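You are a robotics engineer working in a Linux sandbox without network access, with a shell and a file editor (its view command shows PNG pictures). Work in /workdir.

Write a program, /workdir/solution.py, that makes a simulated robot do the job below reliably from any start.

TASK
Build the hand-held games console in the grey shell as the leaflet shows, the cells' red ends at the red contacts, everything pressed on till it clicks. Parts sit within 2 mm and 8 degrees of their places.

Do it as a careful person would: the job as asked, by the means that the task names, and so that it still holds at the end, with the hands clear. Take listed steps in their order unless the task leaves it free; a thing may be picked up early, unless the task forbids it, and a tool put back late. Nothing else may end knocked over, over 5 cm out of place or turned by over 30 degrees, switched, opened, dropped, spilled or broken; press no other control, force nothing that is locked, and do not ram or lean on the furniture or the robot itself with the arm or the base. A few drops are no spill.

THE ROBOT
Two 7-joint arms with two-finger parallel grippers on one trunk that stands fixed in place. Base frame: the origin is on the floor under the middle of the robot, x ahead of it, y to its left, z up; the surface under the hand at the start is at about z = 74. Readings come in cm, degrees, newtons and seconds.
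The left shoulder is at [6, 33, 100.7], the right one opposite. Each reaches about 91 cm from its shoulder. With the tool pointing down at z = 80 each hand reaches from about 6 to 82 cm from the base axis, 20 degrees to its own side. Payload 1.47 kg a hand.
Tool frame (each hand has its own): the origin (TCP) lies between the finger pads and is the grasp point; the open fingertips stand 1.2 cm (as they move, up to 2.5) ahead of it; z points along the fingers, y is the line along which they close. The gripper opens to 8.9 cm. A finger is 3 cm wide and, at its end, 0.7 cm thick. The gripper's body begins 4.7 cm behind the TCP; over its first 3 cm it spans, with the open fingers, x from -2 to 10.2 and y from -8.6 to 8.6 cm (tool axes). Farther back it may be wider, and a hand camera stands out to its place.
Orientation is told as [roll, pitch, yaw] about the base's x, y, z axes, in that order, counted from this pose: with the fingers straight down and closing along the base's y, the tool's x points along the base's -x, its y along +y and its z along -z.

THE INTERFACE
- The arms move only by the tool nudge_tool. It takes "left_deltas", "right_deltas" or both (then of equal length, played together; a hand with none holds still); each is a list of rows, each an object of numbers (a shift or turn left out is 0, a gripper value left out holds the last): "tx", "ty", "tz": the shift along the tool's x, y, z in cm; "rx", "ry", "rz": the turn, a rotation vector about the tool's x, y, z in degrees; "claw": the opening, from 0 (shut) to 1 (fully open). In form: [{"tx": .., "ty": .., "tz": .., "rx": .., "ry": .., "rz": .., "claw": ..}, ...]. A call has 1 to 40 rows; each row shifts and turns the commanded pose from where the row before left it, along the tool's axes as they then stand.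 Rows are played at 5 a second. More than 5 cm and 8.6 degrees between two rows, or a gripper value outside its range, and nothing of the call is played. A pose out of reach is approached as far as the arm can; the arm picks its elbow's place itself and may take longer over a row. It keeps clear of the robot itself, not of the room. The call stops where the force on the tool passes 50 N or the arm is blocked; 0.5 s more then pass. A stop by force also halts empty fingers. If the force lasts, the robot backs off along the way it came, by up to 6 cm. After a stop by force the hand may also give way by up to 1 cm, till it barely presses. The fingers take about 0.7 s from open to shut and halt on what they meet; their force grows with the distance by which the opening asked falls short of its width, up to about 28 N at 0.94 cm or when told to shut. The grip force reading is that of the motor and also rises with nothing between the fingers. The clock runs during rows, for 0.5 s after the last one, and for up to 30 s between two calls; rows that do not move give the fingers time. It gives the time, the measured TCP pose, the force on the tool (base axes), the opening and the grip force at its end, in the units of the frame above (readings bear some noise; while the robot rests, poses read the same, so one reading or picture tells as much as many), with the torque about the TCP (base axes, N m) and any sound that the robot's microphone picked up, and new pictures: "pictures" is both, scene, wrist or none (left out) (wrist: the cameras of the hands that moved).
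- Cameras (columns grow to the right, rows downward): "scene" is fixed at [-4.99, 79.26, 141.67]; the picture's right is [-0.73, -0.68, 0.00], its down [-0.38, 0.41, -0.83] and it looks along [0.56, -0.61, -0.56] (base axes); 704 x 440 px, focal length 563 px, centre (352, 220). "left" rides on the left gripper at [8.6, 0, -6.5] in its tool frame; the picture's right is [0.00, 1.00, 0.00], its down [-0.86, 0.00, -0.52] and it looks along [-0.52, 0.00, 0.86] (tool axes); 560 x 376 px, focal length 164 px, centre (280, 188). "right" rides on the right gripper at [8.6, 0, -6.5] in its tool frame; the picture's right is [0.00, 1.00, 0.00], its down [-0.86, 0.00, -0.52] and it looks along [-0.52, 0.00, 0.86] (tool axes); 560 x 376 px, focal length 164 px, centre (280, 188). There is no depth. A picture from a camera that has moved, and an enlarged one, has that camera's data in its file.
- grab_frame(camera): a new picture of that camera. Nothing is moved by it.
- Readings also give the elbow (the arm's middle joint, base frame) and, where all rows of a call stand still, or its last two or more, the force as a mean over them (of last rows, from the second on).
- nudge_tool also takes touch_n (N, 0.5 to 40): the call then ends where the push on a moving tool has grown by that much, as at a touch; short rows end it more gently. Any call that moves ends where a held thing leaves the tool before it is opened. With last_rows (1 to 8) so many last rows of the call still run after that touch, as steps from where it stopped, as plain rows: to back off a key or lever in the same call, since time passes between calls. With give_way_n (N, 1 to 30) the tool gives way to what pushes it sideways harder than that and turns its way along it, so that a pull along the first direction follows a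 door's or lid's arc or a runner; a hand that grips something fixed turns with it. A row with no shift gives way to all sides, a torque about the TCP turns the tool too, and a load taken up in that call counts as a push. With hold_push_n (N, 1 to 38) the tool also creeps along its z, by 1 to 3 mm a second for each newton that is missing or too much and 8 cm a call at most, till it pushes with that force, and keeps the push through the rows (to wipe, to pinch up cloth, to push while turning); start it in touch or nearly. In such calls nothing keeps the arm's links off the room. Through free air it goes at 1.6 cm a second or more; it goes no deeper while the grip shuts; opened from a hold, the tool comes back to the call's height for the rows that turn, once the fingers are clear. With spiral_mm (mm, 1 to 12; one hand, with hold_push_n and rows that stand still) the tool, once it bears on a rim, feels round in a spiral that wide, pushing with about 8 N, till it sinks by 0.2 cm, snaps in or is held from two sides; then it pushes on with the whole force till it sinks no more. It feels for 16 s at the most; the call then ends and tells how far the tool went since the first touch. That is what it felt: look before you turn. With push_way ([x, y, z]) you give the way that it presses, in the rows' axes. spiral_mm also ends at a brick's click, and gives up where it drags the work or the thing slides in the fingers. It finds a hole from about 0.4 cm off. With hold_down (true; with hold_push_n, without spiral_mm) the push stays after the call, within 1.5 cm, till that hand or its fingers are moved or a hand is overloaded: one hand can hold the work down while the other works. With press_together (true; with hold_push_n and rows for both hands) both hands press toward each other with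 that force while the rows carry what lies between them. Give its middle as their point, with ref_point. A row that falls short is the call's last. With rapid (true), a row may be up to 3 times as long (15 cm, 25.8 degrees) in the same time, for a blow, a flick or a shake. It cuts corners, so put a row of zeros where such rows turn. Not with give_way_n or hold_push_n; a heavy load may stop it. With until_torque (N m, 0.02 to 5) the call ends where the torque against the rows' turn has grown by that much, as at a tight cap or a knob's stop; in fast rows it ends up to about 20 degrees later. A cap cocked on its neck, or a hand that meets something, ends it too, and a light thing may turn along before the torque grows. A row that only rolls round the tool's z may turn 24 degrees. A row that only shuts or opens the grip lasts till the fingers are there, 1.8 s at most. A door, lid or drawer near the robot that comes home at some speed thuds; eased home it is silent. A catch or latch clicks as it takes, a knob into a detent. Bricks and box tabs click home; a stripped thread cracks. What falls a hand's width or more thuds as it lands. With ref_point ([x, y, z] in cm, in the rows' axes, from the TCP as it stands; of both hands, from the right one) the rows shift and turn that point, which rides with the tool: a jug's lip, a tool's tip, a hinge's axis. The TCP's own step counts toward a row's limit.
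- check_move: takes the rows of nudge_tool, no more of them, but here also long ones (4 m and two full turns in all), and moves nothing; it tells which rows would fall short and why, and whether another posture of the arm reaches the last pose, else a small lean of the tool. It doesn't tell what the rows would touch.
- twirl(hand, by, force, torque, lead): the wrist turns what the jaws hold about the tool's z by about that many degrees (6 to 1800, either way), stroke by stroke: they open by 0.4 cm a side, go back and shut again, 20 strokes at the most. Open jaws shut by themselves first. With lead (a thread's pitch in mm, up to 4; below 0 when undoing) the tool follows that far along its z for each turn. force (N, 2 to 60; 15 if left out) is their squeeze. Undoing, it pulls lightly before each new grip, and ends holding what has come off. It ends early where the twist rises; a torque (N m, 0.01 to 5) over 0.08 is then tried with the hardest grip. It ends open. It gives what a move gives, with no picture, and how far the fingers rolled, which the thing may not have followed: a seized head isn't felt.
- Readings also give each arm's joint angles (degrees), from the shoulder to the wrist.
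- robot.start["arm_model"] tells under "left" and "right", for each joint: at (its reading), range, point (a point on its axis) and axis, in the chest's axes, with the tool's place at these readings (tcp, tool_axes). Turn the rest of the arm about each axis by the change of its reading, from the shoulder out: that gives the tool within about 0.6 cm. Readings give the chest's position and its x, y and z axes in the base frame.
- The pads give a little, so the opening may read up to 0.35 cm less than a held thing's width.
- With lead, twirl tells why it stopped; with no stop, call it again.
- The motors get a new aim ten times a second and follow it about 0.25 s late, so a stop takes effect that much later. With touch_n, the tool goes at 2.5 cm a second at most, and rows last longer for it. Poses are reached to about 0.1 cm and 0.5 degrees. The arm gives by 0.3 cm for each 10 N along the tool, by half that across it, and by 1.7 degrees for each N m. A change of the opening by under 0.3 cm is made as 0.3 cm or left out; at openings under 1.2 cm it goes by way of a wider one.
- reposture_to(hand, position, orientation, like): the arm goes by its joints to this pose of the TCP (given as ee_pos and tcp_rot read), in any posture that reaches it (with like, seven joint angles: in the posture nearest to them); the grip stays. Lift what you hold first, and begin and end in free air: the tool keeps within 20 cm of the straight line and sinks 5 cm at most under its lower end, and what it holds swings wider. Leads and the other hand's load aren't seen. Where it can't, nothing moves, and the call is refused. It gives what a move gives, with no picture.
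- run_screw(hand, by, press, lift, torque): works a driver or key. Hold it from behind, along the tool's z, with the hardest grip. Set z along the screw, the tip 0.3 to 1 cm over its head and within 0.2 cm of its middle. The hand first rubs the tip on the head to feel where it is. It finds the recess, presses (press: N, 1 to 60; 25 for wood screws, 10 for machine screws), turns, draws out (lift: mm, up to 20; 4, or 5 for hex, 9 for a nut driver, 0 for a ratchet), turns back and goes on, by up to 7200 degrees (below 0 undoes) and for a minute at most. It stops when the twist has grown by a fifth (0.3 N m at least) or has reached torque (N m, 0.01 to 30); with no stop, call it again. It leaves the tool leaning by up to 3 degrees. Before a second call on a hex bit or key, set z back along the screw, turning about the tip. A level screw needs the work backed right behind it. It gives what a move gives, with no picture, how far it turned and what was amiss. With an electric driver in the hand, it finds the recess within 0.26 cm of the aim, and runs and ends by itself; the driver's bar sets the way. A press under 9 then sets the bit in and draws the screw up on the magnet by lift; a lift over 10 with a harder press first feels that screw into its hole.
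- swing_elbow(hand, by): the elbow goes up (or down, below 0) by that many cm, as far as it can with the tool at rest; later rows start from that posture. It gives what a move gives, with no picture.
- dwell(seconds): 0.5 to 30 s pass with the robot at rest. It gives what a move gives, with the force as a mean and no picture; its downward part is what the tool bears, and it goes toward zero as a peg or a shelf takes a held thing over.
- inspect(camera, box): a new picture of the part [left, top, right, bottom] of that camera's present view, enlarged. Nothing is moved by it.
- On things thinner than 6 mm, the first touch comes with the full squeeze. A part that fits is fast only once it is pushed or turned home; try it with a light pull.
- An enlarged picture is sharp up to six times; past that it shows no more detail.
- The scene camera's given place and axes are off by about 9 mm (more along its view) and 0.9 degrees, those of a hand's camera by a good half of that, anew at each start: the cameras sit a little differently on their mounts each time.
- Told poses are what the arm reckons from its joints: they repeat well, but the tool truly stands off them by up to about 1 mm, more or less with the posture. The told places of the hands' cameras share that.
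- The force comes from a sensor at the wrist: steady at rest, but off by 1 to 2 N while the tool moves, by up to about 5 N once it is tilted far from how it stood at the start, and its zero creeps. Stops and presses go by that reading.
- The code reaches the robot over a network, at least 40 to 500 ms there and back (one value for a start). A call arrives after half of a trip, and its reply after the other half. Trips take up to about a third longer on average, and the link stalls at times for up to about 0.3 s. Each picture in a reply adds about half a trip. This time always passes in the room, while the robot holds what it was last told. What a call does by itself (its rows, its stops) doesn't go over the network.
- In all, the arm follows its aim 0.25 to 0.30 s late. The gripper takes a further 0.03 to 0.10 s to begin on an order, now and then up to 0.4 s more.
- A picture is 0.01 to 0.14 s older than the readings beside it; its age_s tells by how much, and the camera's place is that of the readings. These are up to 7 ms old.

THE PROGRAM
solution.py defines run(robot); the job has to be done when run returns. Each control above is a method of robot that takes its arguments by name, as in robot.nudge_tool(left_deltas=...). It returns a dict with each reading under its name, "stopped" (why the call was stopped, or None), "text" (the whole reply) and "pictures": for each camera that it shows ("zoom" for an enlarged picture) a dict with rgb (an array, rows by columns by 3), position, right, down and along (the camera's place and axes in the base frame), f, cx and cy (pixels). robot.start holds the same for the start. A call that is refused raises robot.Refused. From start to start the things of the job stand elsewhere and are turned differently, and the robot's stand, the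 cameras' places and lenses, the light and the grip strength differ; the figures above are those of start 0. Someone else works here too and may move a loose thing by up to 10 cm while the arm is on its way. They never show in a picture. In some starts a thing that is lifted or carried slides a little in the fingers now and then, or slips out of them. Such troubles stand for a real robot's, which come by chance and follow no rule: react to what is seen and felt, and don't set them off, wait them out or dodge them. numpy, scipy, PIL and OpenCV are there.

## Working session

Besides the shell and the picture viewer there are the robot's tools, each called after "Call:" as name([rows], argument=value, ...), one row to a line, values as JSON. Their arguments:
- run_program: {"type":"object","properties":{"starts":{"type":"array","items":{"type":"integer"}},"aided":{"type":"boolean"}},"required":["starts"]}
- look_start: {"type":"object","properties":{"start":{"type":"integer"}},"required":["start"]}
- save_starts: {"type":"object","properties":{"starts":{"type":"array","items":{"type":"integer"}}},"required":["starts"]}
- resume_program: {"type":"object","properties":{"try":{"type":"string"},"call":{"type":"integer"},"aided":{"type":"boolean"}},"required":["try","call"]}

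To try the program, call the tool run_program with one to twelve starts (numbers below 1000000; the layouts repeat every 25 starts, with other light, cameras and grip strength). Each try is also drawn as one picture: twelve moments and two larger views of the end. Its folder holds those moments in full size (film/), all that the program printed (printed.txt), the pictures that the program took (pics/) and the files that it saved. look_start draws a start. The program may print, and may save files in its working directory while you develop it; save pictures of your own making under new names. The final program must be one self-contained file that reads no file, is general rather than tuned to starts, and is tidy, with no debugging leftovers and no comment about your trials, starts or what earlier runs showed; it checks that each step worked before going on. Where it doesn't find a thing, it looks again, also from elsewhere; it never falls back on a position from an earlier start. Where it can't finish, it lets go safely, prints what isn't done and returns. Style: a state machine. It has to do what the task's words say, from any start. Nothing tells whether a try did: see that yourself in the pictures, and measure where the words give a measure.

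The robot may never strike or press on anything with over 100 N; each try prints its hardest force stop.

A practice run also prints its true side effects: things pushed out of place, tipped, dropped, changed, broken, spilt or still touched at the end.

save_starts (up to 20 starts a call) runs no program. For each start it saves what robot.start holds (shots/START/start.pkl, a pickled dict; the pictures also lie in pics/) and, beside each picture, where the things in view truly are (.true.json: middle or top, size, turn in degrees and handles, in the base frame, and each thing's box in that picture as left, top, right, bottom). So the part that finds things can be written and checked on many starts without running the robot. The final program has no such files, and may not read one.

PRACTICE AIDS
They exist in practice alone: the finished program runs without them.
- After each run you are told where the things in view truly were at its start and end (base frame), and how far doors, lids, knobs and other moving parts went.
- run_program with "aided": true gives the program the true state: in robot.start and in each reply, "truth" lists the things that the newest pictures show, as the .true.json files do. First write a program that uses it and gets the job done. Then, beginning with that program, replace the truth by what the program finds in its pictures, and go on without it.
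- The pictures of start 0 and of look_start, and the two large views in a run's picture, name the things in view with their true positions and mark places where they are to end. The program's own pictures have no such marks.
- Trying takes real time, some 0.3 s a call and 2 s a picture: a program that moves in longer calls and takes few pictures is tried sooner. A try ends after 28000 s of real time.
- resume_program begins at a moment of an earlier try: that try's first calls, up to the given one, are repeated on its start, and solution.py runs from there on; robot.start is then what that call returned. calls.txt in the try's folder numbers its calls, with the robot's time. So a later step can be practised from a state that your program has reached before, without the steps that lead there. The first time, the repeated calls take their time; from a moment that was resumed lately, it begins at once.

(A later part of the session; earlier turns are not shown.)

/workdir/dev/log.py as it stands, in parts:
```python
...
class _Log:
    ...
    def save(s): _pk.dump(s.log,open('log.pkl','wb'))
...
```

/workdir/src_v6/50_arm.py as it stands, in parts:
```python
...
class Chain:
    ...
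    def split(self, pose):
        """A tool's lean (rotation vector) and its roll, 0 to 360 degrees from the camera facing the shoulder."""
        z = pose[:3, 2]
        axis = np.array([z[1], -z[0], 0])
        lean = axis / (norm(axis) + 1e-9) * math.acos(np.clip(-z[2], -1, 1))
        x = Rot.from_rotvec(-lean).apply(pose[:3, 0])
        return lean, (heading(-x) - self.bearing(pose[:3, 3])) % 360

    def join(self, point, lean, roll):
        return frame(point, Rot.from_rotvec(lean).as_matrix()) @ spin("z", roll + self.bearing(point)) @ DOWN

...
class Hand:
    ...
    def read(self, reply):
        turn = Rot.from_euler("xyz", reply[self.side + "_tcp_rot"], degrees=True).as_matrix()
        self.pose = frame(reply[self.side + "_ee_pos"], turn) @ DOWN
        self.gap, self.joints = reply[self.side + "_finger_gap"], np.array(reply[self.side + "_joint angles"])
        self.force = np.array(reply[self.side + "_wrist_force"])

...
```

View /workdir/v/e88.png

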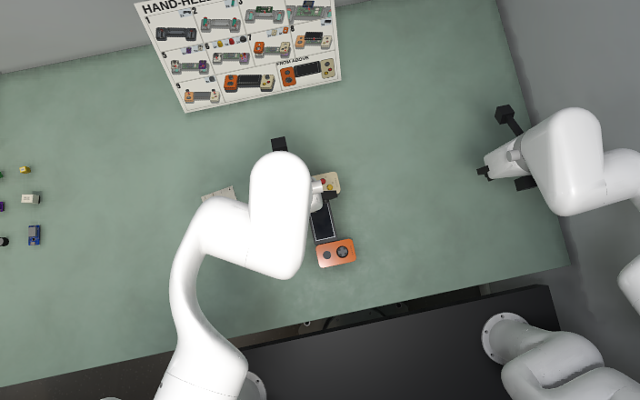

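Call:
run_program(starts=[92,93,94,95,97,99,101,102,104,105,106,121], aided=false)

```text
start 92: the program ran to its end; ended at 749 s after 451 calls; force stops 0; side effects: none; picture: runs/034_start92/film.png
truly, at the start (base frame, cm): grey console shell middle [74.7, 11.9, 75.4], turned 166.0 degrees; green main board middle [73.8, 33.4, 74.4], turned -74.0 degrees; white key board middle [61.3, 27.9, 75.3], turned 78.0 degrees; purple key board middle [71.4, -19.5, 75.3], turned -143.0 degrees; teal lithium cell middle [53.7, 45.0, 74.9], turned -141.0 degrees; teal lithium cell middle [73.6, 44.0, 74.9], turned 29.0 degrees; blue computer module middle [54.0, -3.8, 74.7], turned -63.0 degrees; black direction pad middle [63.2, 49.9, 74.9], turned 176.0 degrees; red button middle [63.6, -19.4, 74.7], turned 129.0 degrees; yellow button middle [63.7, 1.3, 74.7], turned -23.0 degrees; orange grip cover middle [84.4, 42.9, 75.0], turned 14.0 degrees; cream grip cover middle [75.7, -29.8, 75.0], turned -112.0 degrees; black screen cover middle [74.0, -4.1, 75.0], turned -166.0 degrees; grey thumb cap middle [48.7, 22.1, 74.8], turned -42.0 degrees; grey thumb cap middle [51.7, 5.3, 74.8], turned -164.0 degrees; cream cell rest middle [63.8, 37.0, 74.5], turned -90.0 degrees
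truly, at the end (base frame, cm): grey console shell middle [42.4, 4.7, 75.4], turned 91.0 degrees; green main board middle [40.7, 4.7, 76.7], turned 91.0 degrees; white key board middle [42.5, -3.8, 77.6], turned 91.0 degrees; purple key board middle [42.2, 13.2, 77.6], turned 91.0 degrees; teal lithium cell middle [42.5, -3.8, 75.2], turned 91.0 degrees; teal lithium cell middle [42.2, 13.2, 75.2], turned 91.0 degrees; blue computer module middle [40.7, 4.7, 77.2], turned 91.0 degrees; black direction pad middle [44.1, -3.7, 77.7], turned 90.0 degrees; red button middle [42.9, 14.1, 77.7], turned -9.0 degrees; yellow button middle [44.3, 12.3, 77.7], turned 0.0 degrees; orange grip cover middle [42.5, -3.8, 77.3], turned 91.0 degrees; cream grip cover middle [42.2, 13.2, 77.3], turned 91.0 degrees; black screen cover middle [40.7, 4.7, 77.3], turned -89.0 degrees; grey thumb cap middle [40.0, 13.2, 79.1], turned -55.0 degrees; grey thumb cap middle [40.3, -3.8, 79.1], turned -164.0 degrees
The console is built.

start 93: the program ran to its end; ended at 666 s after 384 calls; force stops 0; side effects: none; picture: runs/034_start93/film.png
truly, at the start (base frame, cm): grey console shell middle [70.4, 13.2, 75.4], turned 82.0 degrees; green main board middle [76.9, 35.4, 74.4], turned -83.0 degrees; white key board middle [49.8, 13.1, 75.3], turned 115.0 degrees; purple key board middle [38.1, 5.2, 75.3], turned -119.0 degrees; teal lithium cell middle [60.6, 55.2, 74.9], turned 137.0 degrees; teal lithium cell middle [58.8, 29.4, 75.3], turned -92.0 degrees; blue computer module middle [57.6, -5.4, 74.7], turned 33.0 degrees; black direction pad middle [68.9, 35.6, 74.9], turned 167.0 degrees; red button middle [57.2, 10.7, 74.7], turned 161.0 degrees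; yellow button middle [83.1, -11.0, 74.7], turned 76.0 degrees; orange grip cover middle [47.8, 28.1, 75.0], turned 52.0 degrees; cream grip cover middle [68.2, -28.3, 75.0], turned -152.0 degrees; black screen cover middle [69.9, -9.2, 75.0], turned -8.0 degrees; grey thumb cap middle [53.2, 3.5, 74.8], turned 112.0 degrees; grey thumb cap middle [60.8, 19.5, 74.8], turned 145.0 degrees; cream cell rest middle [58.8, 31.6, 74.5], turned -92.0 degrees
truly, at the end (base frame, cm): grey console shell middle [42.0, -6.2, 75.4], turned 2.0 degrees; green main board middle [41.9, -4.5, 76.7], turned 2.0 degrees; white key board middle [33.4, -6.6, 77.6], turned 2.0 degrees; purple key board middle [50.4, -5.8, 77.6], turned 2.0 degrees; teal lithium cell middle [33.5, -6.6, 75.2], turned 3.0 degrees; teal lithium cell middle [50.5, -5.8, 75.2], turned 2.0 degrees; blue computer module middle [41.9, -4.5, 77.2], turned 2.0 degrees; black direction pad middle [33.5, -8.2, 77.7], turned 92.0 degrees; red button middle [51.3, -6.5, 77.7], turned -17.0 degrees; yellow button middle [49.6, -7.9, 77.7], turned -41.0 degrees; orange grip cover middle [33.5, -6.6, 77.3], turned 3.0 degrees; cream grip cover middle [50.5, -5.8, 77.3], turned 2.0 degrees; black screen cover middle [41.9, -4.5, 77.3], turned 3.0 degrees; grey thumb cap middle [33.4, -4.4, 79.1], turned 129.0 degrees; grey thumb cap middle [50.3, -3.6, 79.1], turned 117.0 degrees; cream cell rest middle [58.8, 31.6, 74.5], turned -92.0 degrees
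The console is built.

start 94: the program ran to its end; ended at 754 s after 443 calls; force stops 0; side effects: none; picture: runs/034_start94/film.png
truly, at the start (base frame, cm): grey console shell middle [66.0, 6.6, 75.4], turned -99.0 degrees; green main board middle [63.8, 44.5, 74.4], turned 35.0 degrees; white key board middle [67.5, 27.6, 75.3], turned -21.0 degrees; purple key board middle [36.2, 9.5, 75.3], turned -34.0 degrees; teal lithium cell middle [46.6, 32.7, 75.3], turned -69.0 degrees; teal lithium cell middle [56.5, 23.2, 74.9], turned 138.0 degrees; blue computer module middle [50.1, 1.7, 74.7], turned -40.0 degrees; black direction pad middle [77.2, 43.1, 74.9], turned 179.0 degrees; red button middle [75.6, -7.6, 74.7], turned 68.0 degrees; yellow button middle [75.1, 6.7, 74.7], turned -101.0 degrees; orange grip cover middle [42.2, 44.4, 75.0], turned 158.0 degrees; cream grip cover middle [48.6, -8.6, 75.0], turned 48.0 degrees; black screen cover middle [66.0, -23.4, 75.0], turned 143.0 degrees; grey thumb cap middle [76.1, 17.3, 74.8], turned -168.0 degrees; grey thumb cap middle [52.3, 8.0, 74.8], turned -93.0 degrees; cream cell rest middle [47.4, 30.6, 74.5], turned -69.0 degrees
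truly, at the end (base frame, cm): grey console shell middle [63.3, 3.3, 75.4], turned -90.0 degrees; green main board middle [65.0, 3.2, 76.7], turned -90.0 degrees; white key board middle [63.2, 11.8, 77.6], turned -89.0 degrees; purple key board middle [63.4, -5.2, 77.6], turned -90.0 degrees; teal lithium cell middle [63.3, 11.8, 75.2], turned -89.0 degrees; teal lithium cell middle [63.4, -5.2, 75.2], turned -90.0 degrees; blue computer module middle [65.0, 3.2, 77.2], turned -90.0 degrees; black direction pad middle [61.6, 11.8, 77.7], turned -179.0 degrees; red button middle [62.7, -6.1, 77.7], turned -152.0 degrees; yellow button middle [61.3, -4.3, 77.7], turned -74.0 degrees; orange grip cover middle [63.3, 11.8, 77.3], turned -89.0 degrees; cream grip cover middle [63.4, -5.2, 77.3], turned -90.0 degrees; black screen cover middle [65.0, 3.3, 77.3], turned 90.0 degrees; grey thumb cap middle [65.6, -5.2, 79.1], turned -154.0 degrees; grey thumb cap middle [65.4, 11.8, 79.1], turned -92.0 degrees; cream cell rest middle [47.4, 30.6, 74.5], turned -69.0 degrees
The console is built.

start 95: the program ran to its end; ended at 698 s after 453 calls; force stops 0; side effects: none; picture: runs/034_start95/film.png
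truly, at the start (base frame, cm): grey console shell middle [63.8, 8.5, 75.4], turned 80.0 degrees; green main board middle [70.0, 29.0, 74.4], turned 45.0 degrees; white key board middle [78.5, 40.3, 75.3], turned -50.0 degrees; purple key board middle [85.4, -17.1, 75.3], turned -165.0 degrees; teal lithium cell middle [42.3, 44.2, 74.9], turned 162.0 degrees; teal lithium cell middle [40.6, 27.9, 74.9], turned 4.0 degrees; blue computer module middle [74.3, -29.7, 74.7], turned 12.0 degrees; black direction pad middle [49.1, 24.8, 74.9], turned 99.0 degrees; red button middle [61.5, -15.0, 74.7], turned 162.0 degrees; yellow button middle [48.8, 2.0, 74.7], turned 57.0 degrees; orange grip cover middle [56.3, 55.1, 75.0], turned -100.0 degrees; cream grip cover middle [60.8, -27.4, 75.0], turned -92.0 degrees; black screen cover middle [70.7, -10.7, 75.0], turned -94.0 degrees; grey thumb cap middle [51.0, 13.5, 74.8], turned 117.0 degrees; grey thumb cap middle [73.6, 7.7, 74.8], turned 88.0 degrees
truly, at the end (base frame, cm): grey console shell middle [39.3, 4.5, 75.4], turned 91.0 degrees; green main board middle [37.6, 4.5, 76.7], turned 91.0 degrees; white key board middle [39.4, -4.0, 77.6], turned 91.0 degrees; purple key board middle [39.2, 13.1, 77.6], turned 91.0 degrees; teal lithium cell middle [39.4, -4.0, 75.2], turned 92.0 degrees; teal lithium cell middle [39.2, 13.0, 75.2], turned 91.0 degrees; blue computer module middle [37.6, 4.5, 77.2], turned 91.0 degrees; black direction pad middle [41.0, -3.9, 77.7], turned 91.0 degrees; red button middle [39.9, 14.0, 77.7], turned -23.0 degrees; yellow button middle [41.3, 12.2, 77.7], turned -12.0 degrees; orange grip cover middle [39.4, -4.0, 77.3], turned 91.0 degrees; cream grip cover middle [39.2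, 13.0, 77.3], turned 91.0 degrees; black screen cover middle [37.6, 4.5, 77.3], turned -89.0 degrees; grey thumb cap middle [37.2, -4.0, 79.1], turned 119.0 degrees; grey thumb cap middle [37.0, 13.0, 79.1], turned 149.0 degrees
The console is built.

start 97: the program ran to its end; ended at 705 s after 458 calls; force stops 0; side effects: none; picture: runs/034_start97/film.png
truly, at the start (base frame, cm): grey console shell middle [56.3, 11.5, 75.4], turned 95.0 degrees; green main board middle [36.2, 26.6, 74.4], turned -115.0 degrees; white key board middle [71.3, 19.6, 75.3], turned -75.0 degrees; purple key board middle [51.7, -20.8, 75.3], turned 156.0 degrees; teal lithium cell middle [48.0, 44.5, 74.9], turned -138.0 degrees; teal lithium cell middle [58.0, 35.2, 75.3], turned -61.0 degrees; blue computer module middle [45.7, -8.5, 74.7], turned 108.0 degrees; black direction pad middle [69.4, 45.8, 74.9], turned -70.0 degrees; red button middle [42.5, 13.6, 74.7], turned -158.0 degrees; yellow button middle [71.3, 7.5, 74.7], turned 47.0 degrees; orange grip cover middle [68.8, 38.2, 75.0], turned 77.0 degrees; cream grip cover middle [64.2, -25.4, 75.0], turned -65.0 degrees; black screen cover middle [61.7, -8.3, 75.0], turned 99.0 degrees; grey thumb cap middle [55.5, 53.5, 74.8], turned 127.0 degrees; grey thumb cap middle [83.4, -20.9, 74.8], turned 70.0 degrees; cream cell rest middle [56.9, 37.1, 74.5], turned -61.0 degrees
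truly, at the end (base frame, cm): grey console shell middle [47.5, 3.7, 75.4], turned 10.0 degrees; green main board middle [47.3, 5.4, 76.7], turned 10.0 degrees; white key board middle [39.1, 2.2, 77.6], turned 10.0 degrees; purple key board middle [55.9, 5.2, 77.6], turned 10.0 degrees; teal lithium cell middle [39.2, 2.2, 75.2], turned 9.0 degrees; teal lithium cell middle [55.9, 5.2, 75.2], turned 11.0 degrees; blue computer module middle [47.3, 5.4, 77.2], turned 10.0 degrees; black direction pad middle [39.4, 0.6, 77.7], turned -80.0 degrees; red button middle [56.9, 4.7, 77.7], turned 6.0 degrees; yellow button middle [55.3, 3.0, 77.7], turned -35.0 degrees; orange grip cover middle [39.2, 2.2, 77.3], turned 10.0 degrees; cream grip cover middle [55.9, 5.2, 77.3], turned 10.0 degrees; black screen cover middle [47.2, 5.4, 77.3], turned -170.0 degrees; grey thumb cap middle [38.7, 4.4, 79.1], turned 62.0 degrees; grey thumb cap middle [55.5, 7.4, 79.1], turned 5.0 degrees; cream cell rest middle [56.9, 37.1, 74.5], turned -61.0 degrees
The console is built.

start 99: the program ran to its end; ended at 973 s after 477 calls; force stops 0; side effects: none; picture: runs/034_start99/film.png
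truly, at the start (base frame, cm): grey console shell middle [63.0, 11.4, 75.4], turned -91.0 degrees; green main board middle [74.6, 33.7, 74.4], turned 72.0 degrees; white key board middle [50.0, -0.2, 75.3], turned 75.0 degrees; purple key board middle [51.9, -12.5, 75.3], turned -179.0 degrees; teal lithium cell middle [63.5, 54.7, 74.9], turned -117.0 degrees; teal lithium cell middle [40.0, 37.8, 74.9], turned 21.0 degrees; blue computer module middle [64.2, -4.3, 74.7], turned 105.0 degrees; black direction pad middle [57.5, 30.0, 74.9], turned -46.0 degrees; red button middle [70.6, 2.2, 74.7], turned -83.0 degrees; yellow button middle [70.0, -11.8, 74.7], turned -15.0 degrees; orange grip cover middle [76.5, 56.4, 75.0], turned 44.0 degrees; cream grip cover middle [61.1, -20.0, 75.0], turned 69.0 degrees; black screen cover middle [77.9, -22.9, 75.0], turned 131.0 degrees; grey thumb cap middle [78.1, 16.2, 74.8], turned -68.0 degrees; grey thumb cap middle [77.7, 9.0, 74.8], turned -42.0 degrees; cream cell rest middle [58.8, 42.0, 74.5], turned -90.0 degrees
truly, at the end (base frame, cm): grey console shell middle [42.8, 10.7, 75.4], turned -161.0 degrees; green main board middle [43.3, 9.1, 76.7], turned -161.0 degrees; white key board middle [50.8, 13.5, 77.6], turned -161.0 degrees; purple key board middle [34.8, 8.0, 77.6], turned -161.0 degrees; teal lithium cell middle [50.8, 13.5, 75.2], turned -161.0 degrees; teal lithium cell middle [34.8, 7.9, 75.2], turned -162.0 degrees; blue computer module middle [43.3, 9.1, 77.2], turned -161.0 degrees; black direction pad middle [50.3, 15.0, 77.7], turned -70.0 degrees; red button middle [33.7, 8.3, 77.7], turned 53.0 degrees; yellow button middle [34.9, 10.2, 77.7], turned 100.0 degrees; orange grip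 cover middle [50.8, 13.5, 77.3], turned -161.0 degrees; cream grip cover middle [34.8, 7.9, 77.3], turned -161.0 degrees; black screen cover middle [43.4, 9.1, 77.3], turned -161.0 degrees; grey thumb cap middle [35.5, 5.9, 79.1], turned -19.0 degrees; grey thumb cap middle [51.5, 11.4, 79.1], turned -113.0 degrees
The console is built.

start 101: the program ran to its end; ended at 670 s after 411 calls; force stops 0; side effects: none; picture: runs/034_start101/film.png
truly, at the start (base frame, cm): grey console shell middle [65.2, 4.7, 75.4], turned -91.0 degrees; green main board middle [84.1, 43.2, 74.4], turned 137.0 degrees; white key board middle [62.6, 36.0, 75.3], turned 132.0 degrees; purple key board middle [53.7, -4.5, 75.3], turned -93.0 degrees; teal lithium cell middle [55.7, 25.7, 75.3], turned -108.0 degrees; teal lithium cell middle [49.0, 38.3, 74.9], turned -76.0 degrees; blue computer module middle [61.3, -30.1, 74.7], turned -40.0 degrees; black direction pad middle [56.8, 7.6, 74.9], turned -165.0 degrees; red button middle [46.8, -1.6, 74.7], turned -151.0 degrees; yellow button middle [51.4, 9.7, 74.7], turned -101.0 degrees; orange grip cover middle [62.0, 53.2, 75.0], turned -20.0 degrees; cream grip cover middle [64.9, -19.3, 75.0], turned 38.0 degrees; black screen cover middle [50.8, -26.8, 75.0], turned 128.0 degrees; grey thumb cap middle [43.0, 28.6, 74.8], turned 36.0 degrees; grey thumb cap middle [71.4, -32.3, 74.8], turned -29.0 degrees; cream cell rest middle [55.0, 23.6, 74.5], turned -108.0 degrees
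truly, at the end (base frame, cm): grey console shell middle [37.7, 3.5, 75.4], turned -89.0 degrees; green main board middle [39.4, 3.6, 76.7], turned -89.0 degrees; white key board middle [37.5, 12.0, 77.6], turned -89.0 degrees; purple key board middle [37.9, -5.0, 77.6], turned -89.0 degrees; teal lithium cell middle [37.9, -5.0, 75.2], turned -89.0 degrees; teal lithium cell middle [37.5, 12.0, 75.2], turned -89.0 degrees; blue computer module middle [39.4, 3.6, 77.2], turned -89.0 degrees; black direction pad middle [35.9, 12.0, 77.7], turned -179.0 degrees; red button middle [37.2, -5.9, 77.7], turned 2.0 degrees; yellow button middle [35.8, -4.1, 77.7], turned 8.0 degrees; orange grip cover middle [37.5, 12.0, 77.3], turned -88.0 degrees; cream grip cover middle [37.9, -5.0, 77.3], turned -88.0 degrees; black screen cover middle [39.4, 3.6, 77.3], turned 91.0 degrees; grey thumb cap middle [39.7, 12.1, 79.1], turned 8.0 degrees; grey thumb cap middle [40.1, -4.9, 79.1], turned 17.0 degrees; cream cell rest middle [55.0, 23.6, 74.5], turned -108.0 degrees
The console is built.

start 102: the program ran to its end; ended at 757 s after 477 calls; force stops 0; side effects: none; picture: runs/034_start102/film.png
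truly, at the start (base frame, cm): grey console shell middle [69.1, 6.9, 75.4], turned 162.0 degrees; green main board middle [67.7, 22.8, 74.4], turned -43.0 degrees; white key board middle [47.7, 17.5, 75.3], turned -135.0 degrees; purple key board middle [51.5, -0.6, 75.3], turned -6.0 degrees; teal lithium cell middle [66.1, 40.9, 74.9], turned -179.0 degrees; teal lithium cell middle [57.1, 29.3, 75.3], turned -88.0 degrees; blue computer module middle [80.7, -25.2, 74.7], turned 148.0 degrees; black direction pad middle [74.7, 34.5, 74.9], turned 141.0 degrees; red button middle [47.1, -8.5, 74.7], turned 172.0 degrees; yellow button middle [44.6, -19.7, 74.7], turned -92.0 degrees; orange grip cover middle [82.8, 33.9, 75.0], turned 179.0 degrees; cream grip cover middle [65.9, -24.1, 75.0], turned 48.0 degrees; black screen cover middle [65.0, -10.0, 75.0], turned 105.0 degrees; grey thumb cap middle [48.8, 33.1, 74.8], turned 166.0 degrees; grey thumb cap middle [56.2, -12.7, 74.8], turned -104.0 degrees; blue processor module middle [59.8, 72.0, 74.8], turned -97.0 degrees
truly, at the end (base frame, cm): grey console shell middle [40.0, 1.3, 75.4], turned 77.0 degrees; green main board middle [38.3, 1.6, 76.7], turned 77.0 degrees; white key board middle [38.1, -7.0, 77.6], turned 77.0 degrees; purple key board middle [41.9, 9.5, 77.6], turned 77.0 degrees; teal lithium cell middle [38.1, -7.0, 75.2], turned 76.0 degrees; teal lithium cell middle [41.9, 9.5, 75.2], turned 77.0 degrees; blue computer module middle [38.3, 1.6, 77.2], turned 77.0 degrees; black direction pad middle [39.6, -7.4, 77.7], turned 77.0 degrees; red button middle [42.8, 10.3, 77.7], turned 118.0 degrees; yellow button middle [43.7, 8.2, 77.7], turned -8.0 degrees; orange grip cover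 middle [38.1, -7.0, 77.3], turned 76.0 degrees; cream grip cover middle [41.9, 9.5, 77.3], turned 77.0 degrees; black screen cover middle [38.4, 1.7, 77.3], turned 77.0 degrees; grey thumb cap middle [39.8, 10.1, 79.1], turned 45.0 degrees; grey thumb cap middle [35.9, -6.5, 79.1], turned -27.0 degrees; cream cell rest middle [57.0, 31.5, 74.5], turned -88.0 degrees
The console is built.

start 104: the program ran to its end; ended at 707 s after 440 calls; force stops 0; side effects: none; picture: runs/034_start104/film.png
truly, at the start (base frame, cm): grey console shell middle [66.8, 13.0, 75.4], turned -90.0 degrees; green main board middle [52.9, 21.7, 74.4], turned 11.0 degrees; white key board middle [77.9, 24.1, 75.3], turned 2.0 degrees; purple key board middle [57.6, -19.3, 75.3], turned 171.0 degrees; teal lithium cell middle [50.6, 47.5, 74.9], turned 70.0 degrees; teal lithium cell middle [47.3, 30.6, 74.9], turned 176.0 degrees; blue computer module middle [51.1, -3.8, 74.7], turned -12.0 degrees; black direction pad middle [57.5, 29.4, 74.9], turned -7.0 degrees; red button middle [65.6, -3.0, 74.7], turned -178.0 degrees; yellow button middle [72.4, -22.2, 74.7], turned 172.0 degrees; orange grip cover middle [81.4, 45.8, 75.0], turned -42.0 degrees; cream grip cover middle [72.4, -12.5, 75.0], turned -60.0 degrees; black screen cover middle [78.1, 1.8, 75.0], turned -91.0 degrees; grey thumb cap middle [59.7, 11.7, 74.8], turned 179.0 degrees; grey thumb cap middle [61.7, -26.3, 74.8], turned 2.0 degrees; cream cell rest middle [58.8, 42.0, 74.5], turned -90.0 degrees
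truly, at the end (base frame, cm): grey console shell middle [43.8, 5.1, 75.4], turned 19.0 degrees; green main board middle [43.2, 6.6, 76.7], turned 19.0 degrees; white key board middle [35.8, 2.3, 77.6], turned 19.0 degrees; purple key board middle [51.8, 7.8, 77.6], turned 19.0 degrees; teal lithium cell middle [35.8, 2.3, 75.2], turned 18.0 degrees; teal lithium cell middle [51.9, 7.8, 75.2], turned 19.0 degrees; blue computer module middle [43.2, 6.6, 77.2], turned 19.0 degrees; black direction pad middle [36.3, 0.8, 77.7], turned -71.0 degrees; red button middle [52.9, 7.4, 77.7], turned 14.0 degrees; yellow button middle [51.6, 5.5, 77.7], turned 138.0 degrees; orange grip cover middle [35.8, 2.3, 77.3], turned 18.0 degrees; cream grip cover middle [51.9, 7.8, 77.3], turned 19.0 degrees; black screen cover middle [43.3, 6.7, 77.3], turned -161.0 degrees; grey thumb cap middle [51.1, 9.9, 79.1], turned 168.0 degrees; grey thumb cap middle [35.0, 4.4, 79.1], turned 51.0 degrees
The console is built.

start 105: the program ran to its end; ended at 857 s after 440 calls; force stops 0; side effects: none; picture: runs/034_start105/film.png
truly, at the start (base frame, cm): grey console shell middle [55.6, 14.8, 75.4], turned 172.0 degrees; green main board middle [64.0, 30.0, 74.4], turned -75.0 degrees; white key board middle [59.1, -1.3, 75.3], turned -155.0 degrees; purple key board middle [50.8, -26.5, 75.3], turned 171.0 degrees; teal lithium cell middle [38.6, 38.5, 74.9], turned 78.0 degrees; teal lithium cell middle [37.4, 28.5, 74.9], turned -77.0 degrees; blue computer module middle [42.5, 1.3, 74.7], turned -121.0 degrees; black direction pad middle [48.8, 28.5, 74.9], turned -58.0 degrees; red button middle [65.8, -8.2, 74.7], turned -25.0 degrees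; yellow button middle [69.7, -9.5, 74.7], turned -156.0 degrees; orange grip cover middle [69.7, 50.4, 75.0], turned 18.0 degrees; cream grip cover middle [47.4, -9.8, 75.0], turned 163.0 degrees; black screen cover middle [70.2, 0.5, 75.0], turned -78.0 degrees; grey thumb cap middle [67.6, 39.6, 74.8], turned 15.0 degrees; grey thumb cap middle [59.5, -34.0, 74.8], turned -130.0 degrees; cream cell rest middle [53.8, 37.0, 74.5], turned -90.0 degrees
truly, at the end (base frame, cm): grey console shell middle [46.7, 12.1, 75.4], turned 178.0 degrees; green main board middle [46.7, 10.3, 76.7], turned 178.0 degrees; white key board middle [55.2, 11.8, 77.6], turned 178.0 degrees; purple key board middle [38.2, 12.3, 77.6], turned 178.0 degrees; teal lithium cell middle [38.2, 12.3, 75.2], turned -1.0 degrees; teal lithium cell middle [55.2, 11.8, 75.2], turned 178.0 degrees; blue computer module middle [46.7, 10.3, 77.2], turned 178.0 degrees; black direction pad middle [55.2, 13.4, 77.7], turned -91.0 degrees; red button middle [37.4, 13.0, 77.7], turned -17.0 degrees; yellow button middle [39.2, 14.3, 77.7], turned 18.0 degrees; orange grip cover middle [55.2, 11.8, 77.3], turned 179.0 degrees; cream grip cover middle [38.2, 12.3, 77.3], turned 179.0 degrees; black screen cover middle [46.7, 10.4, 77.3], turned -1.0 degrees; grey thumb cap middle [55.1, 9.6, 79.1], turned -17.0 degrees; grey thumb cap middle [38.2, 10.1, 79.1], turned -146.0 degrees; cream cell rest middle [53.8, 37.0, 74.5], turned -90.0 degrees
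The console is built.

start 106: the program ran to its end; ended at 1024 s after 632 calls; force stops 0; side effects: none; picture: runs/034_start106/film.png
truly, at the start (base frame, cm): grey console shell middle [65.6, 14.1, 75.4], turned -86.0 degrees; green main board middle [77.0, 17.8, 74.4], turned 102.0 degrees; white key board middle [50.3, 20.1, 75.3], turned -14.0 degrees; purple key board middle [61.3, -6.7, 75.3], turned -67.0 degrees; teal lithium cell middle [41.7, 47.5, 74.9], turned -142.0 degrees; teal lithium cell middle [50.7, 27.6, 74.9], turned -102.0 degrees; blue computer module middle [78.0, 3.9, 74.7], turned 28.0 degrees; black direction pad middle [72.5, 32.8, 74.9], turned -65.0 degrees; red button middle [47.2, 2.2, 74.7], turned -23.0 degrees; yellow button middle [56.2, -0.1, 74.7], turned -167.0 degrees; orange grip cover middle [82.4, 44.2, 75.0], turned -53.0 degrees; cream grip cover middle [82.8, -14.0, 75.0], turned 105.0 degrees; black screen cover middle [66.9, -31.7, 75.0], turned 115.0 degrees; grey thumb cap middle [77.5, 34.2, 74.8], turned -58.0 degrees; grey thumb cap middle [60.2, -21.7, 74.8], turned 59.0 degrees; cream cell rest middle [58.8, 42.0, 74.5], turned -90.0 degrees
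truly, at the end (base frame, cm): grey console shell middle [38.9, 3.6, 75.4], turned -90.0 degrees; green main board middle [40.7, 3.6, 76.7], turned -90.0 degrees; white key board middle [38.9, 12.0, 77.6], turned -90.0 degrees; purple key board middle [38.9, -5.0, 77.6], turned -90.0 degrees; teal lithium cell middle [38.9, 12.1, 75.2], turned -89.0 degrees; teal lithium cell middle [38.9, -4.9, 75.2], turned -90.0 degrees; blue computer module middle [40.7, 3.6, 77.2], turned -90.0 degrees; black direction pad middle [37.3, 12.0, 77.7], turned -90.0 degrees; red button middle [38.2, -5.9, 77.7], turned -100.0 degrees; yellow button middle [36.8, -4.1, 77.7], turned 88.0 degrees; orange grip cover middle [38.9, 12.1, 77.3], turned -89.0 degrees; cream grip cover middle [38.9, -4.9, 77.3], turned -90.0 degrees; black screen cover middle [40.6, 3.6, 77.3], turned 90.0 degrees; grey thumb cap middle [41.1, -5.0, 79.1], turned -29.0 degrees; grey thumb cap middle [41.1, 12.0, 79.1], turned 104.0 degrees
The console is built.

start 121: the program ran to its end; ended at 732 s after 422 calls; force stops 0; side effects: none; picture: runs/034_start121/film.png
truly, at the start (base frame, cm): grey console shell middle [54.7, 16.5, 75.4], turned -13.0 degrees; green main board middle [40.9, 35.1, 74.4], turned -149.0 degrees; white key board middle [68.1, 31.9, 75.3], turned -136.0 degrees; purple key board middle [36.5, 2.9, 75.3], turned 51.0 degrees; teal lithium cell middle [54.9, 37.9, 75.3], turned -58.0 degrees; teal lithium cell middle [35.1, 22.9, 74.9], turned 124.0 degrees; blue computer module middle [44.4, -26.7, 74.7], turned -21.0 degrees; black direction pad middle [65.7, 43.7, 74.9], turned -31.0 degrees; red button middle [67.1, -32.1, 74.7],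 turned 28.0 degrees; yellow button middle [71.4, 2.4, 74.7], turned 130.0 degrees; orange grip cover middle [83.8, 38.6, 75.0], turned 80.0 degrees; cream grip cover middle [63.0, -19.9, 75.0], turned -61.0 degrees; black screen cover middle [57.8, 0.8, 75.0], turned 8.0 degrees; grey thumb cap middle [70.7, 10.4, 74.8], turned 146.0 degrees; grey thumb cap middle [48.7, -12.2, 74.8], turned -137.0 degrees; cream cell rest middle [56.1, 36.0, 74.5], turned -58.0 degrees
truly, at the end (base frame, cm): grey console shell middle [47.3, 13.5, 75.4], turned 2.0 degrees; green main board middle [47.2, 15.2, 76.7], turned 2.0 degrees; white key board middle [38.8, 13.2, 77.6], turned 2.0 degrees; purple key board middle [55.7, 13.7, 77.6], turned 2.0 degrees; teal lithium cell middle [38.8, 13.2, 75.2], turned 2.0 degrees; black direction pad middle [38.8, 11.6, 77.7], turned -88.0 degrees; red button middle [56.6, 13.0, 77.7], turned 129.0 degrees; yellow button middle [54.9, 11.6, 77.7], turned -28.0 degrees; orange grip cover middle [38.8, 13.2, 77.3], turned 2.0 degrees; cream grip cover middle [55.8, 13.7, 77.3], turned 2.0 degrees; black screen cover middle [47.2, 15.2, 77.3], turned 2.0 degrees; grey thumb cap middle [38.7, 15.4, 79.1], turned 147.0 degrees; grey thumb cap middle [55.6, 15.9, 79.1], turned -121.0 degrees; cream cell rest middle [56.1, 36.0, 74.5], turned -58.0 degrees
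The console is built.
```

```bash
cd /workdir; python - <<'E'
from PIL import Image, ImageDraw
import glob,os
for s in (105,121):
    fs=sorted(glob.glob(f'/workdir/runs/034_start{s}/pics/*.png'))
    print(s,len(fs),[os.path.basename(f)[:3] for f in fs])
    fs=[f for f in fs if 'zoom' in f][15:51]
    M=Image.new('RGB',(6*260,6*180))
    for i,f in enumerate(fs):
        im=Image.open(f).convert('RGB'); im.thumbnail((260,180)); ImageDraw.Draw(im).text((3,3),os.path.basename(f)[:3],fill='yellow'); M.paste(im,(260*(i%6),180*(i//6)))
    M.save(f'/workdir/v/m{s}.png')
E
```

```text
105 76 ['000', '000', '000', '004', '005', '006', '008', '009', '012', '013', '017', '018', '019', '022', '023', '026', '027', '029', '032', '035', '039', '055', '060', '069', '071', '086', '099', '101', '105', '113', '115', '130', '138', '140', '149', '154', '161', '164', '177', '185', '187', '196', '200', '208', '210', '219', '224', '240', '260', '267', '269', '279', '298', '306', '308', '320', '327', '329', '347', '355', '357', '371', '378', '380', '394', '408', '415', '428', '435', '437', '451', '458', '460', '472', '479', '481']
121 72 ['000', '000', '000', '004', '005', '006', '008', '009', '011', '013', '017', '018', '019', '021', '022', '024', '025', '028', '030', '033', '037', '052', '057', '066', '069', '084', '092', '095', '109', '117', '119', '129', '134', '142', '145', '158', '166', '169', '177', '182', '190', '192', '201', '205', '224', '232', '234', '246', '265', '273', '275', '287', '294', '297', '328', '344', '351', '353', '367', '374', '387', '394', '396', '408', '415', '417', '430', '437', '439', '451', '458', '460']
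```

View /workdir/v/m105.png

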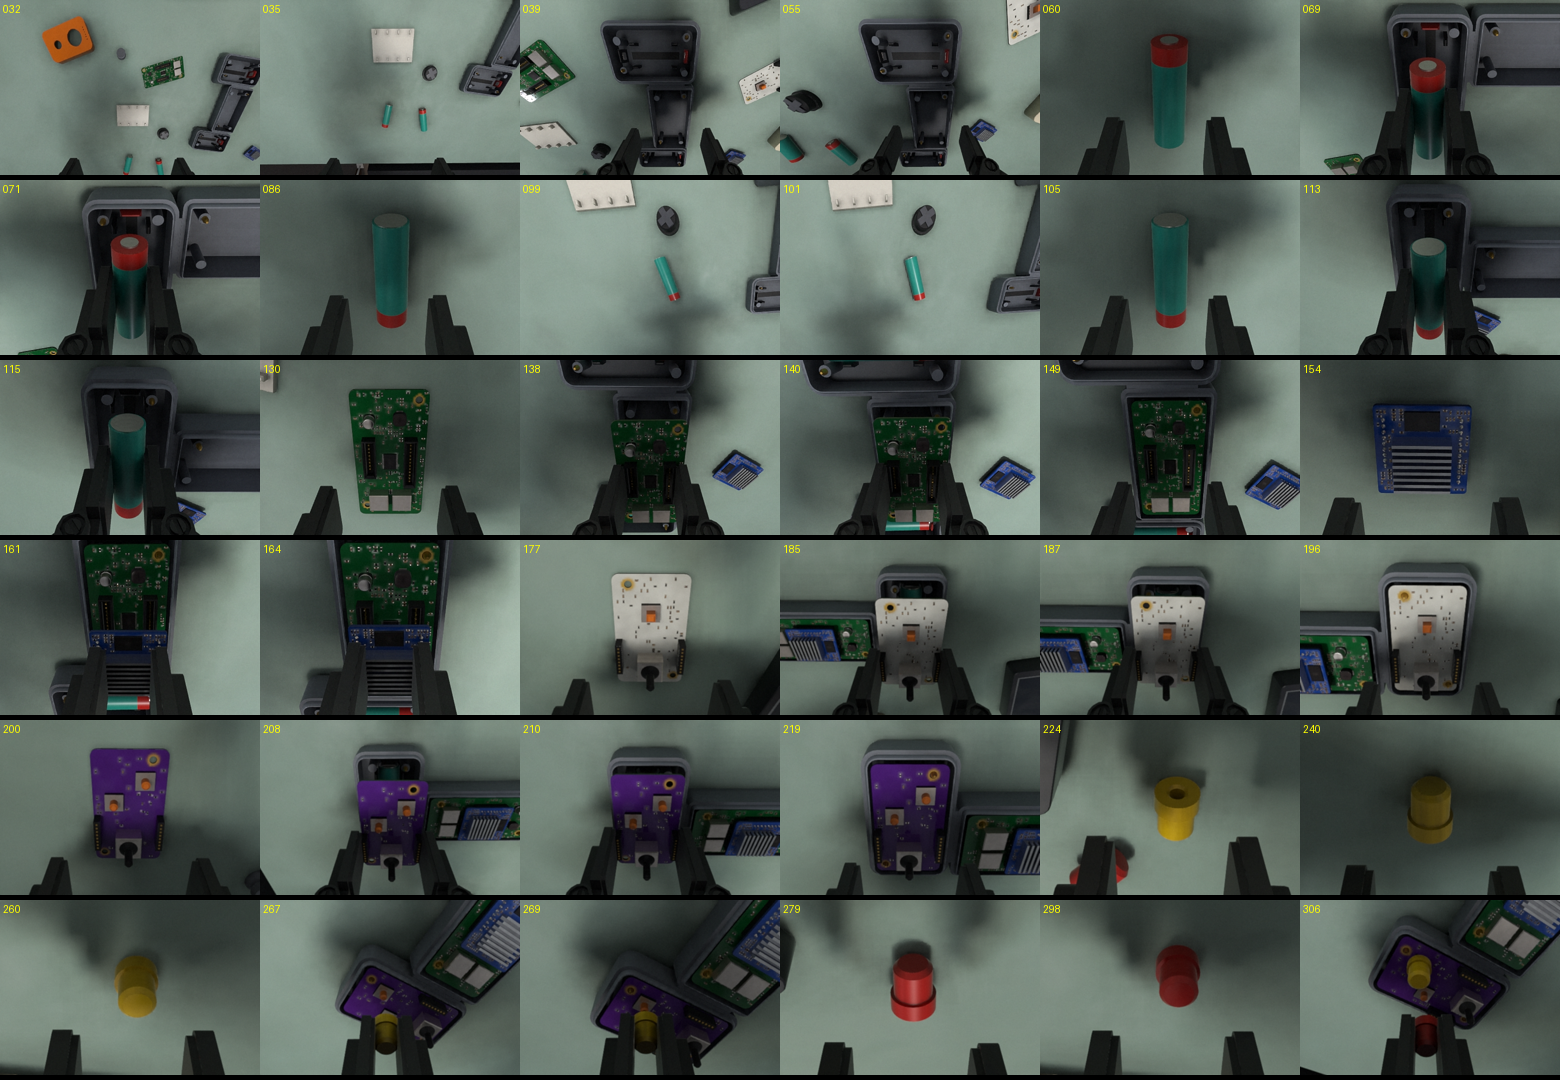

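View /workdir/v/m121.png

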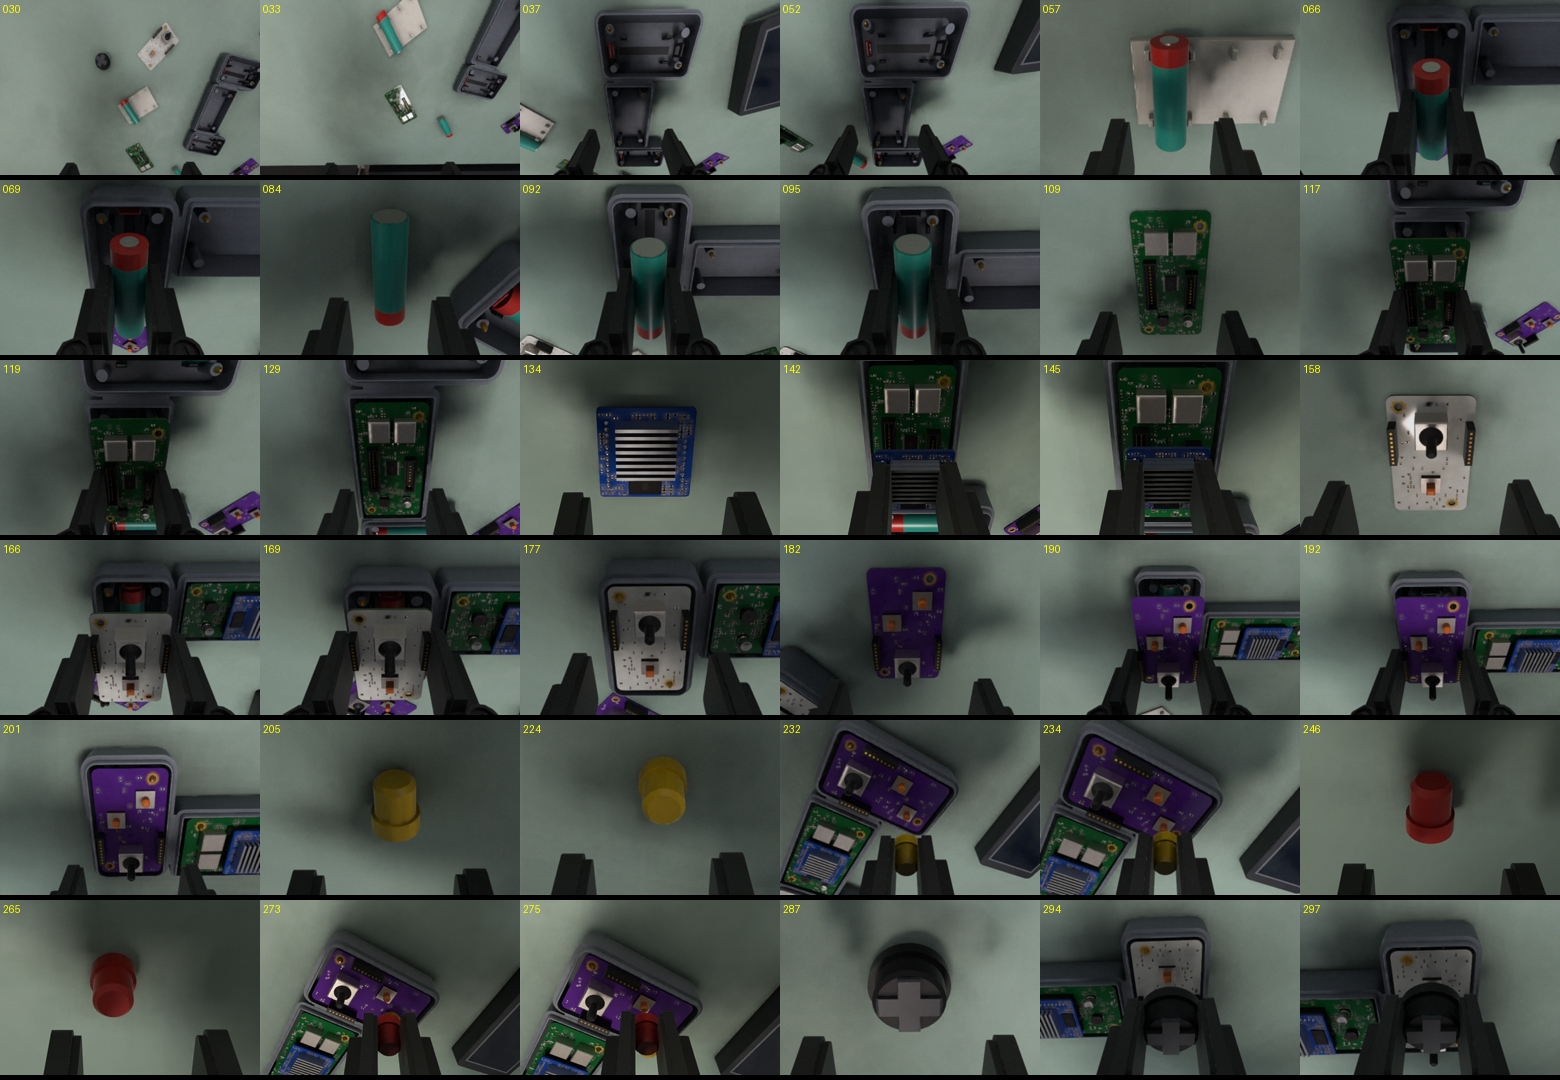

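```bash
cd /workdir; python - <<'E'
import re
s=open('dev/chk033.py').read()
new='''D={92:"42.4 4.7 91|40.7 4.7|42.5 -3.8|42.2 13.2|42.5 -3.8|42.2 13.2|40.7 4.7|44.1 -3.7|42.9 14.1|44.3 12.3|42.5 -3.8|42.2 13.2|40.7 4.7|40.0 13.2|40.3 -3.8",
93:"42.0 -6.2 2|41.9 -4.5|33.4 -6.6|50.4 -5.8|33.5 -6.6|50.5 -5.8|41.9 -4.5|33.5 -8.2|51.3 -6.5|49.6 -7.9|33.5 -6.6|50.5 -5.8|41.9 -4.5|33.4 -4.4|50.3 -3.6",
94:"63.3 3.3 -90|65.0 3.2|63.2 11.8|63.4 -5.2|63.3 11.8|63.4 -5.2|65.0 3.2|61.6 11.8|62.7 -6.1|61.3 -4.3|63.3 11.8|63.4 -5.2|65.0 3.3|65.6 -5.2|65.4 11.8",
95:"39.3 4.5 91|37.6 4.5|39.4 -4.0|39.2 13.1|39.4 -4.0|39.2 13.0|37.6 4.5|41.0 -3.9|39.9 14.0|41.3 12.2|39.4 -4.0|39.2 13.0|37.6 4.5|37.2 -4.0|37.0 13.0",
97:"47.5 3.7 10|47.3 5.4|39.1 2.2|55.9 5.2|39.2 2.2|55.9 5.2|47.3 5.4|39.4 0.6|56.9 4.7|55.3 3.0|39.2 2.2|55.9 5.2|47.2 5.4|38.7 4.4|55.5 7.4",
99:"42.8 10.7 -161|43.3 9.1|50.8 13.5|34.8 8.0|50.8 13.5|34.8 7.9|43.3 9.1|50.3 15.0|33.7 8.3|34.9 10.2|50.8 13.5|34.8 7.9|43.4 9.1|35.5 5.9|51.5 11.4",
101:"37.7 3.5 -89|39.4 3.6|37.5 12.0|37.9 -5.0|37.9 -5.0|37.5 12.0|39.4 3.6|35.9 12.0|37.2 -5.9|35.8 -4.1|37.5 12.0|37.9 -5.0|39.4 3.6|39.7 12.1|40.1 -4.9",
102:"40.0 1.3 77|38.3 1.6|38.1 -7.0|41.9 9.5|38.1 -7.0|41.9 9.5|38.3 1.6|39.6 -7.4|42.8 10.3|43.7 8.2|38.1 -7.0|41.9 9.5|38.4 1.7|39.8 10.1|35.9 -6.5",
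104:"43.8 5.1 19|43.2 6.6|35.8 2.3|51.8 7.8|35.8 2.3|51.9 7.8|43.2 6.6|36.3 0.8|52.9 7.4|51.6 5.5|35.8 2.3|51.9 7.8|43.3 6.7|51.1 9.9|35.0 4.4",
105:"46.7 12.1 178|46.7 10.3|55.2 11.8|38.2 12.3|38.2 12.3|55.2 11.8|46.7 10.3|55.2 13.4|37.4 13.0|39.2 14.3|55.2 11.8|38.2 12.3|46.7 10.4|55.1 9.6|38.2 10.1",
106:"38.9 3.6 -90|40.7 3.6|38.9 12.0|38.9 -5.0|38.9 12.1|38.9 -4.9|40.7 3.6|37.3 12.0|38.2 -5.9|36.8 -4.1|38.9 12.1|38.9 -4.9|40.6 3.6|41.1 -5.0|41.1 12.0",
121:"47.3 13.5 2|47.2 15.2|38.8 13.2|55.7 13.7|38.8 13.2|nan nan|nan nan|38.8 11.6|56.6 13.0|54.9 11.6|38.8 13.2|55.8 13.7|47.2 15.2|38.7 15.4|55.6 15.9"}
'''
s=re.sub(r'D=\{.*?\}\n',lambda m:new,s,flags=re.S,count=1)
open('dev/chk034.py','w').write(s)
E
python dev/chk034.py; cat runs/034_start105/pics/099_zoom.json; python - <<'E'
import glob,json,os
for d in sorted(glob.glob('/workdir/runs/03[34]_start*')):
    fs=sorted(glob.glob(d+'/pics/*_zoom.json'))
    out=[]
    for f in fs[17:]:
        j=json.load(open(f)); z=j.get('position',j.get('pos'))[2]
        if z>92.5: out.append('%s(%.0f)'%(os.path.basename(f)[:3],z))
    print(os.path.basename(d),len(fs),' '.join(out))
E
```

```text
92 worst 0.9 mm pad
93 worst 1.2 mm red
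94 worst 1.1 mm main
95 worst 1.0 mm purple
97 worst 1.0 mm main
99 worst 0.9 mm purple
101 worst 0.6 mm main
102 worst 0.9 mm main
104 worst 1.2 mm main
105 worst 1.2 mm yellow
106 worst 1.0 mm main
121 worst 1.4 mm red
{"position": [40.65, 25.4, 96.93], "right": [-0.0731, -0.9974, 0.0028], "down": [-0.9303, 0.0692, 0.3603], "along": [-0.3596, 0.0238, -0.9328], "f": 280.2, "cx": 378.8, "cy": 321.1, "age_s": 0.03}033_start75 74 152(97) 154(97)
033_start78 78 453(97) 455(97)
033_start82 69 
033_start83 72 
033_start84 78 067(97) 069(97) 342(97) 344(97) 420(97) 422(97)
033_start85 75 041(97) 043(97)
033_start86 77 095(97) 098(97) 137(97) 140(97) 312(97) 314(97)
033_start87 71 111(97) 114(97)
033_start88 71 143(97) 145(97)
033_start89 69 134(97) 136(97)
033_start90 70 
033_start91 67 
034_start101 71 192(97) 194(97)
034_start102 81 068(97) 071(97) 386(97) 388(97) 501(97) 503(97)
034_start104 70 
034_start105 73 099(97) 101(97)
034_start106 90 
034_start121 69 
034_start92 76 072(97) 075(97) 357(97) 359(97)
034_start93 67 
034_start94 72 
034_start95 76 072(97) 074(97) 114(97) 116(97)
034_start97 74 
034_start99 72 
```

```bash
cd /workdir && python - <<'E'
import glob,json,os
from PIL import Image, ImageDraw
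eps=[]
for d in sorted(glob.glob('/workdir/runs/03[34]_start*')):
    fs=sorted(glob.glob(d+'/pics/*_zoom.json'))
    hi=[json.load(open(f))['position'][2]>92.5 for f in fs]
    for k in range(17,len(fs)):
        if hi[k] and not hi[k-1]: eps.append((d.split('start')[-1],fs[k-1],fs[k]))
print(len(eps))
W,H=200,150
M=Image.new('RGB',(4*(2*W+10),((len(eps)+3)//4)*(H+4)))
for i,(s,a,b) in enumerate(eps):
    for j,f in enumerate((a,b)):
        im=Image.open(f[:-4]+'png').convert('RGB'); im.thumbnail((W,H)); ImageDraw.Draw(im).text((3,3),s+':'+os.path.basename(f)[:3],fill='yellow'); M.paste(im,((2*W+10)*(i%4)+W*j,(H+4)*(i//4)))
M.save('v/eps.png')
fs=sorted(glob.glob('/workdir/runs/034_start106/pics/*_zoom.png'))[17:]
M=Image.new('RGB',(10*160,8*112))
for i,f in enumerate(fs):
    im=Image.open(f).convert('RGB'); im.thumbnail((160,112)); ImageDraw.Draw(im).text((3,3),os.path.basename(f)[:3],fill='yellow'); M.paste(im,(160*(i%10),112*(i//10)))
M.save('v/m106.png')
E
```

```text
21
```

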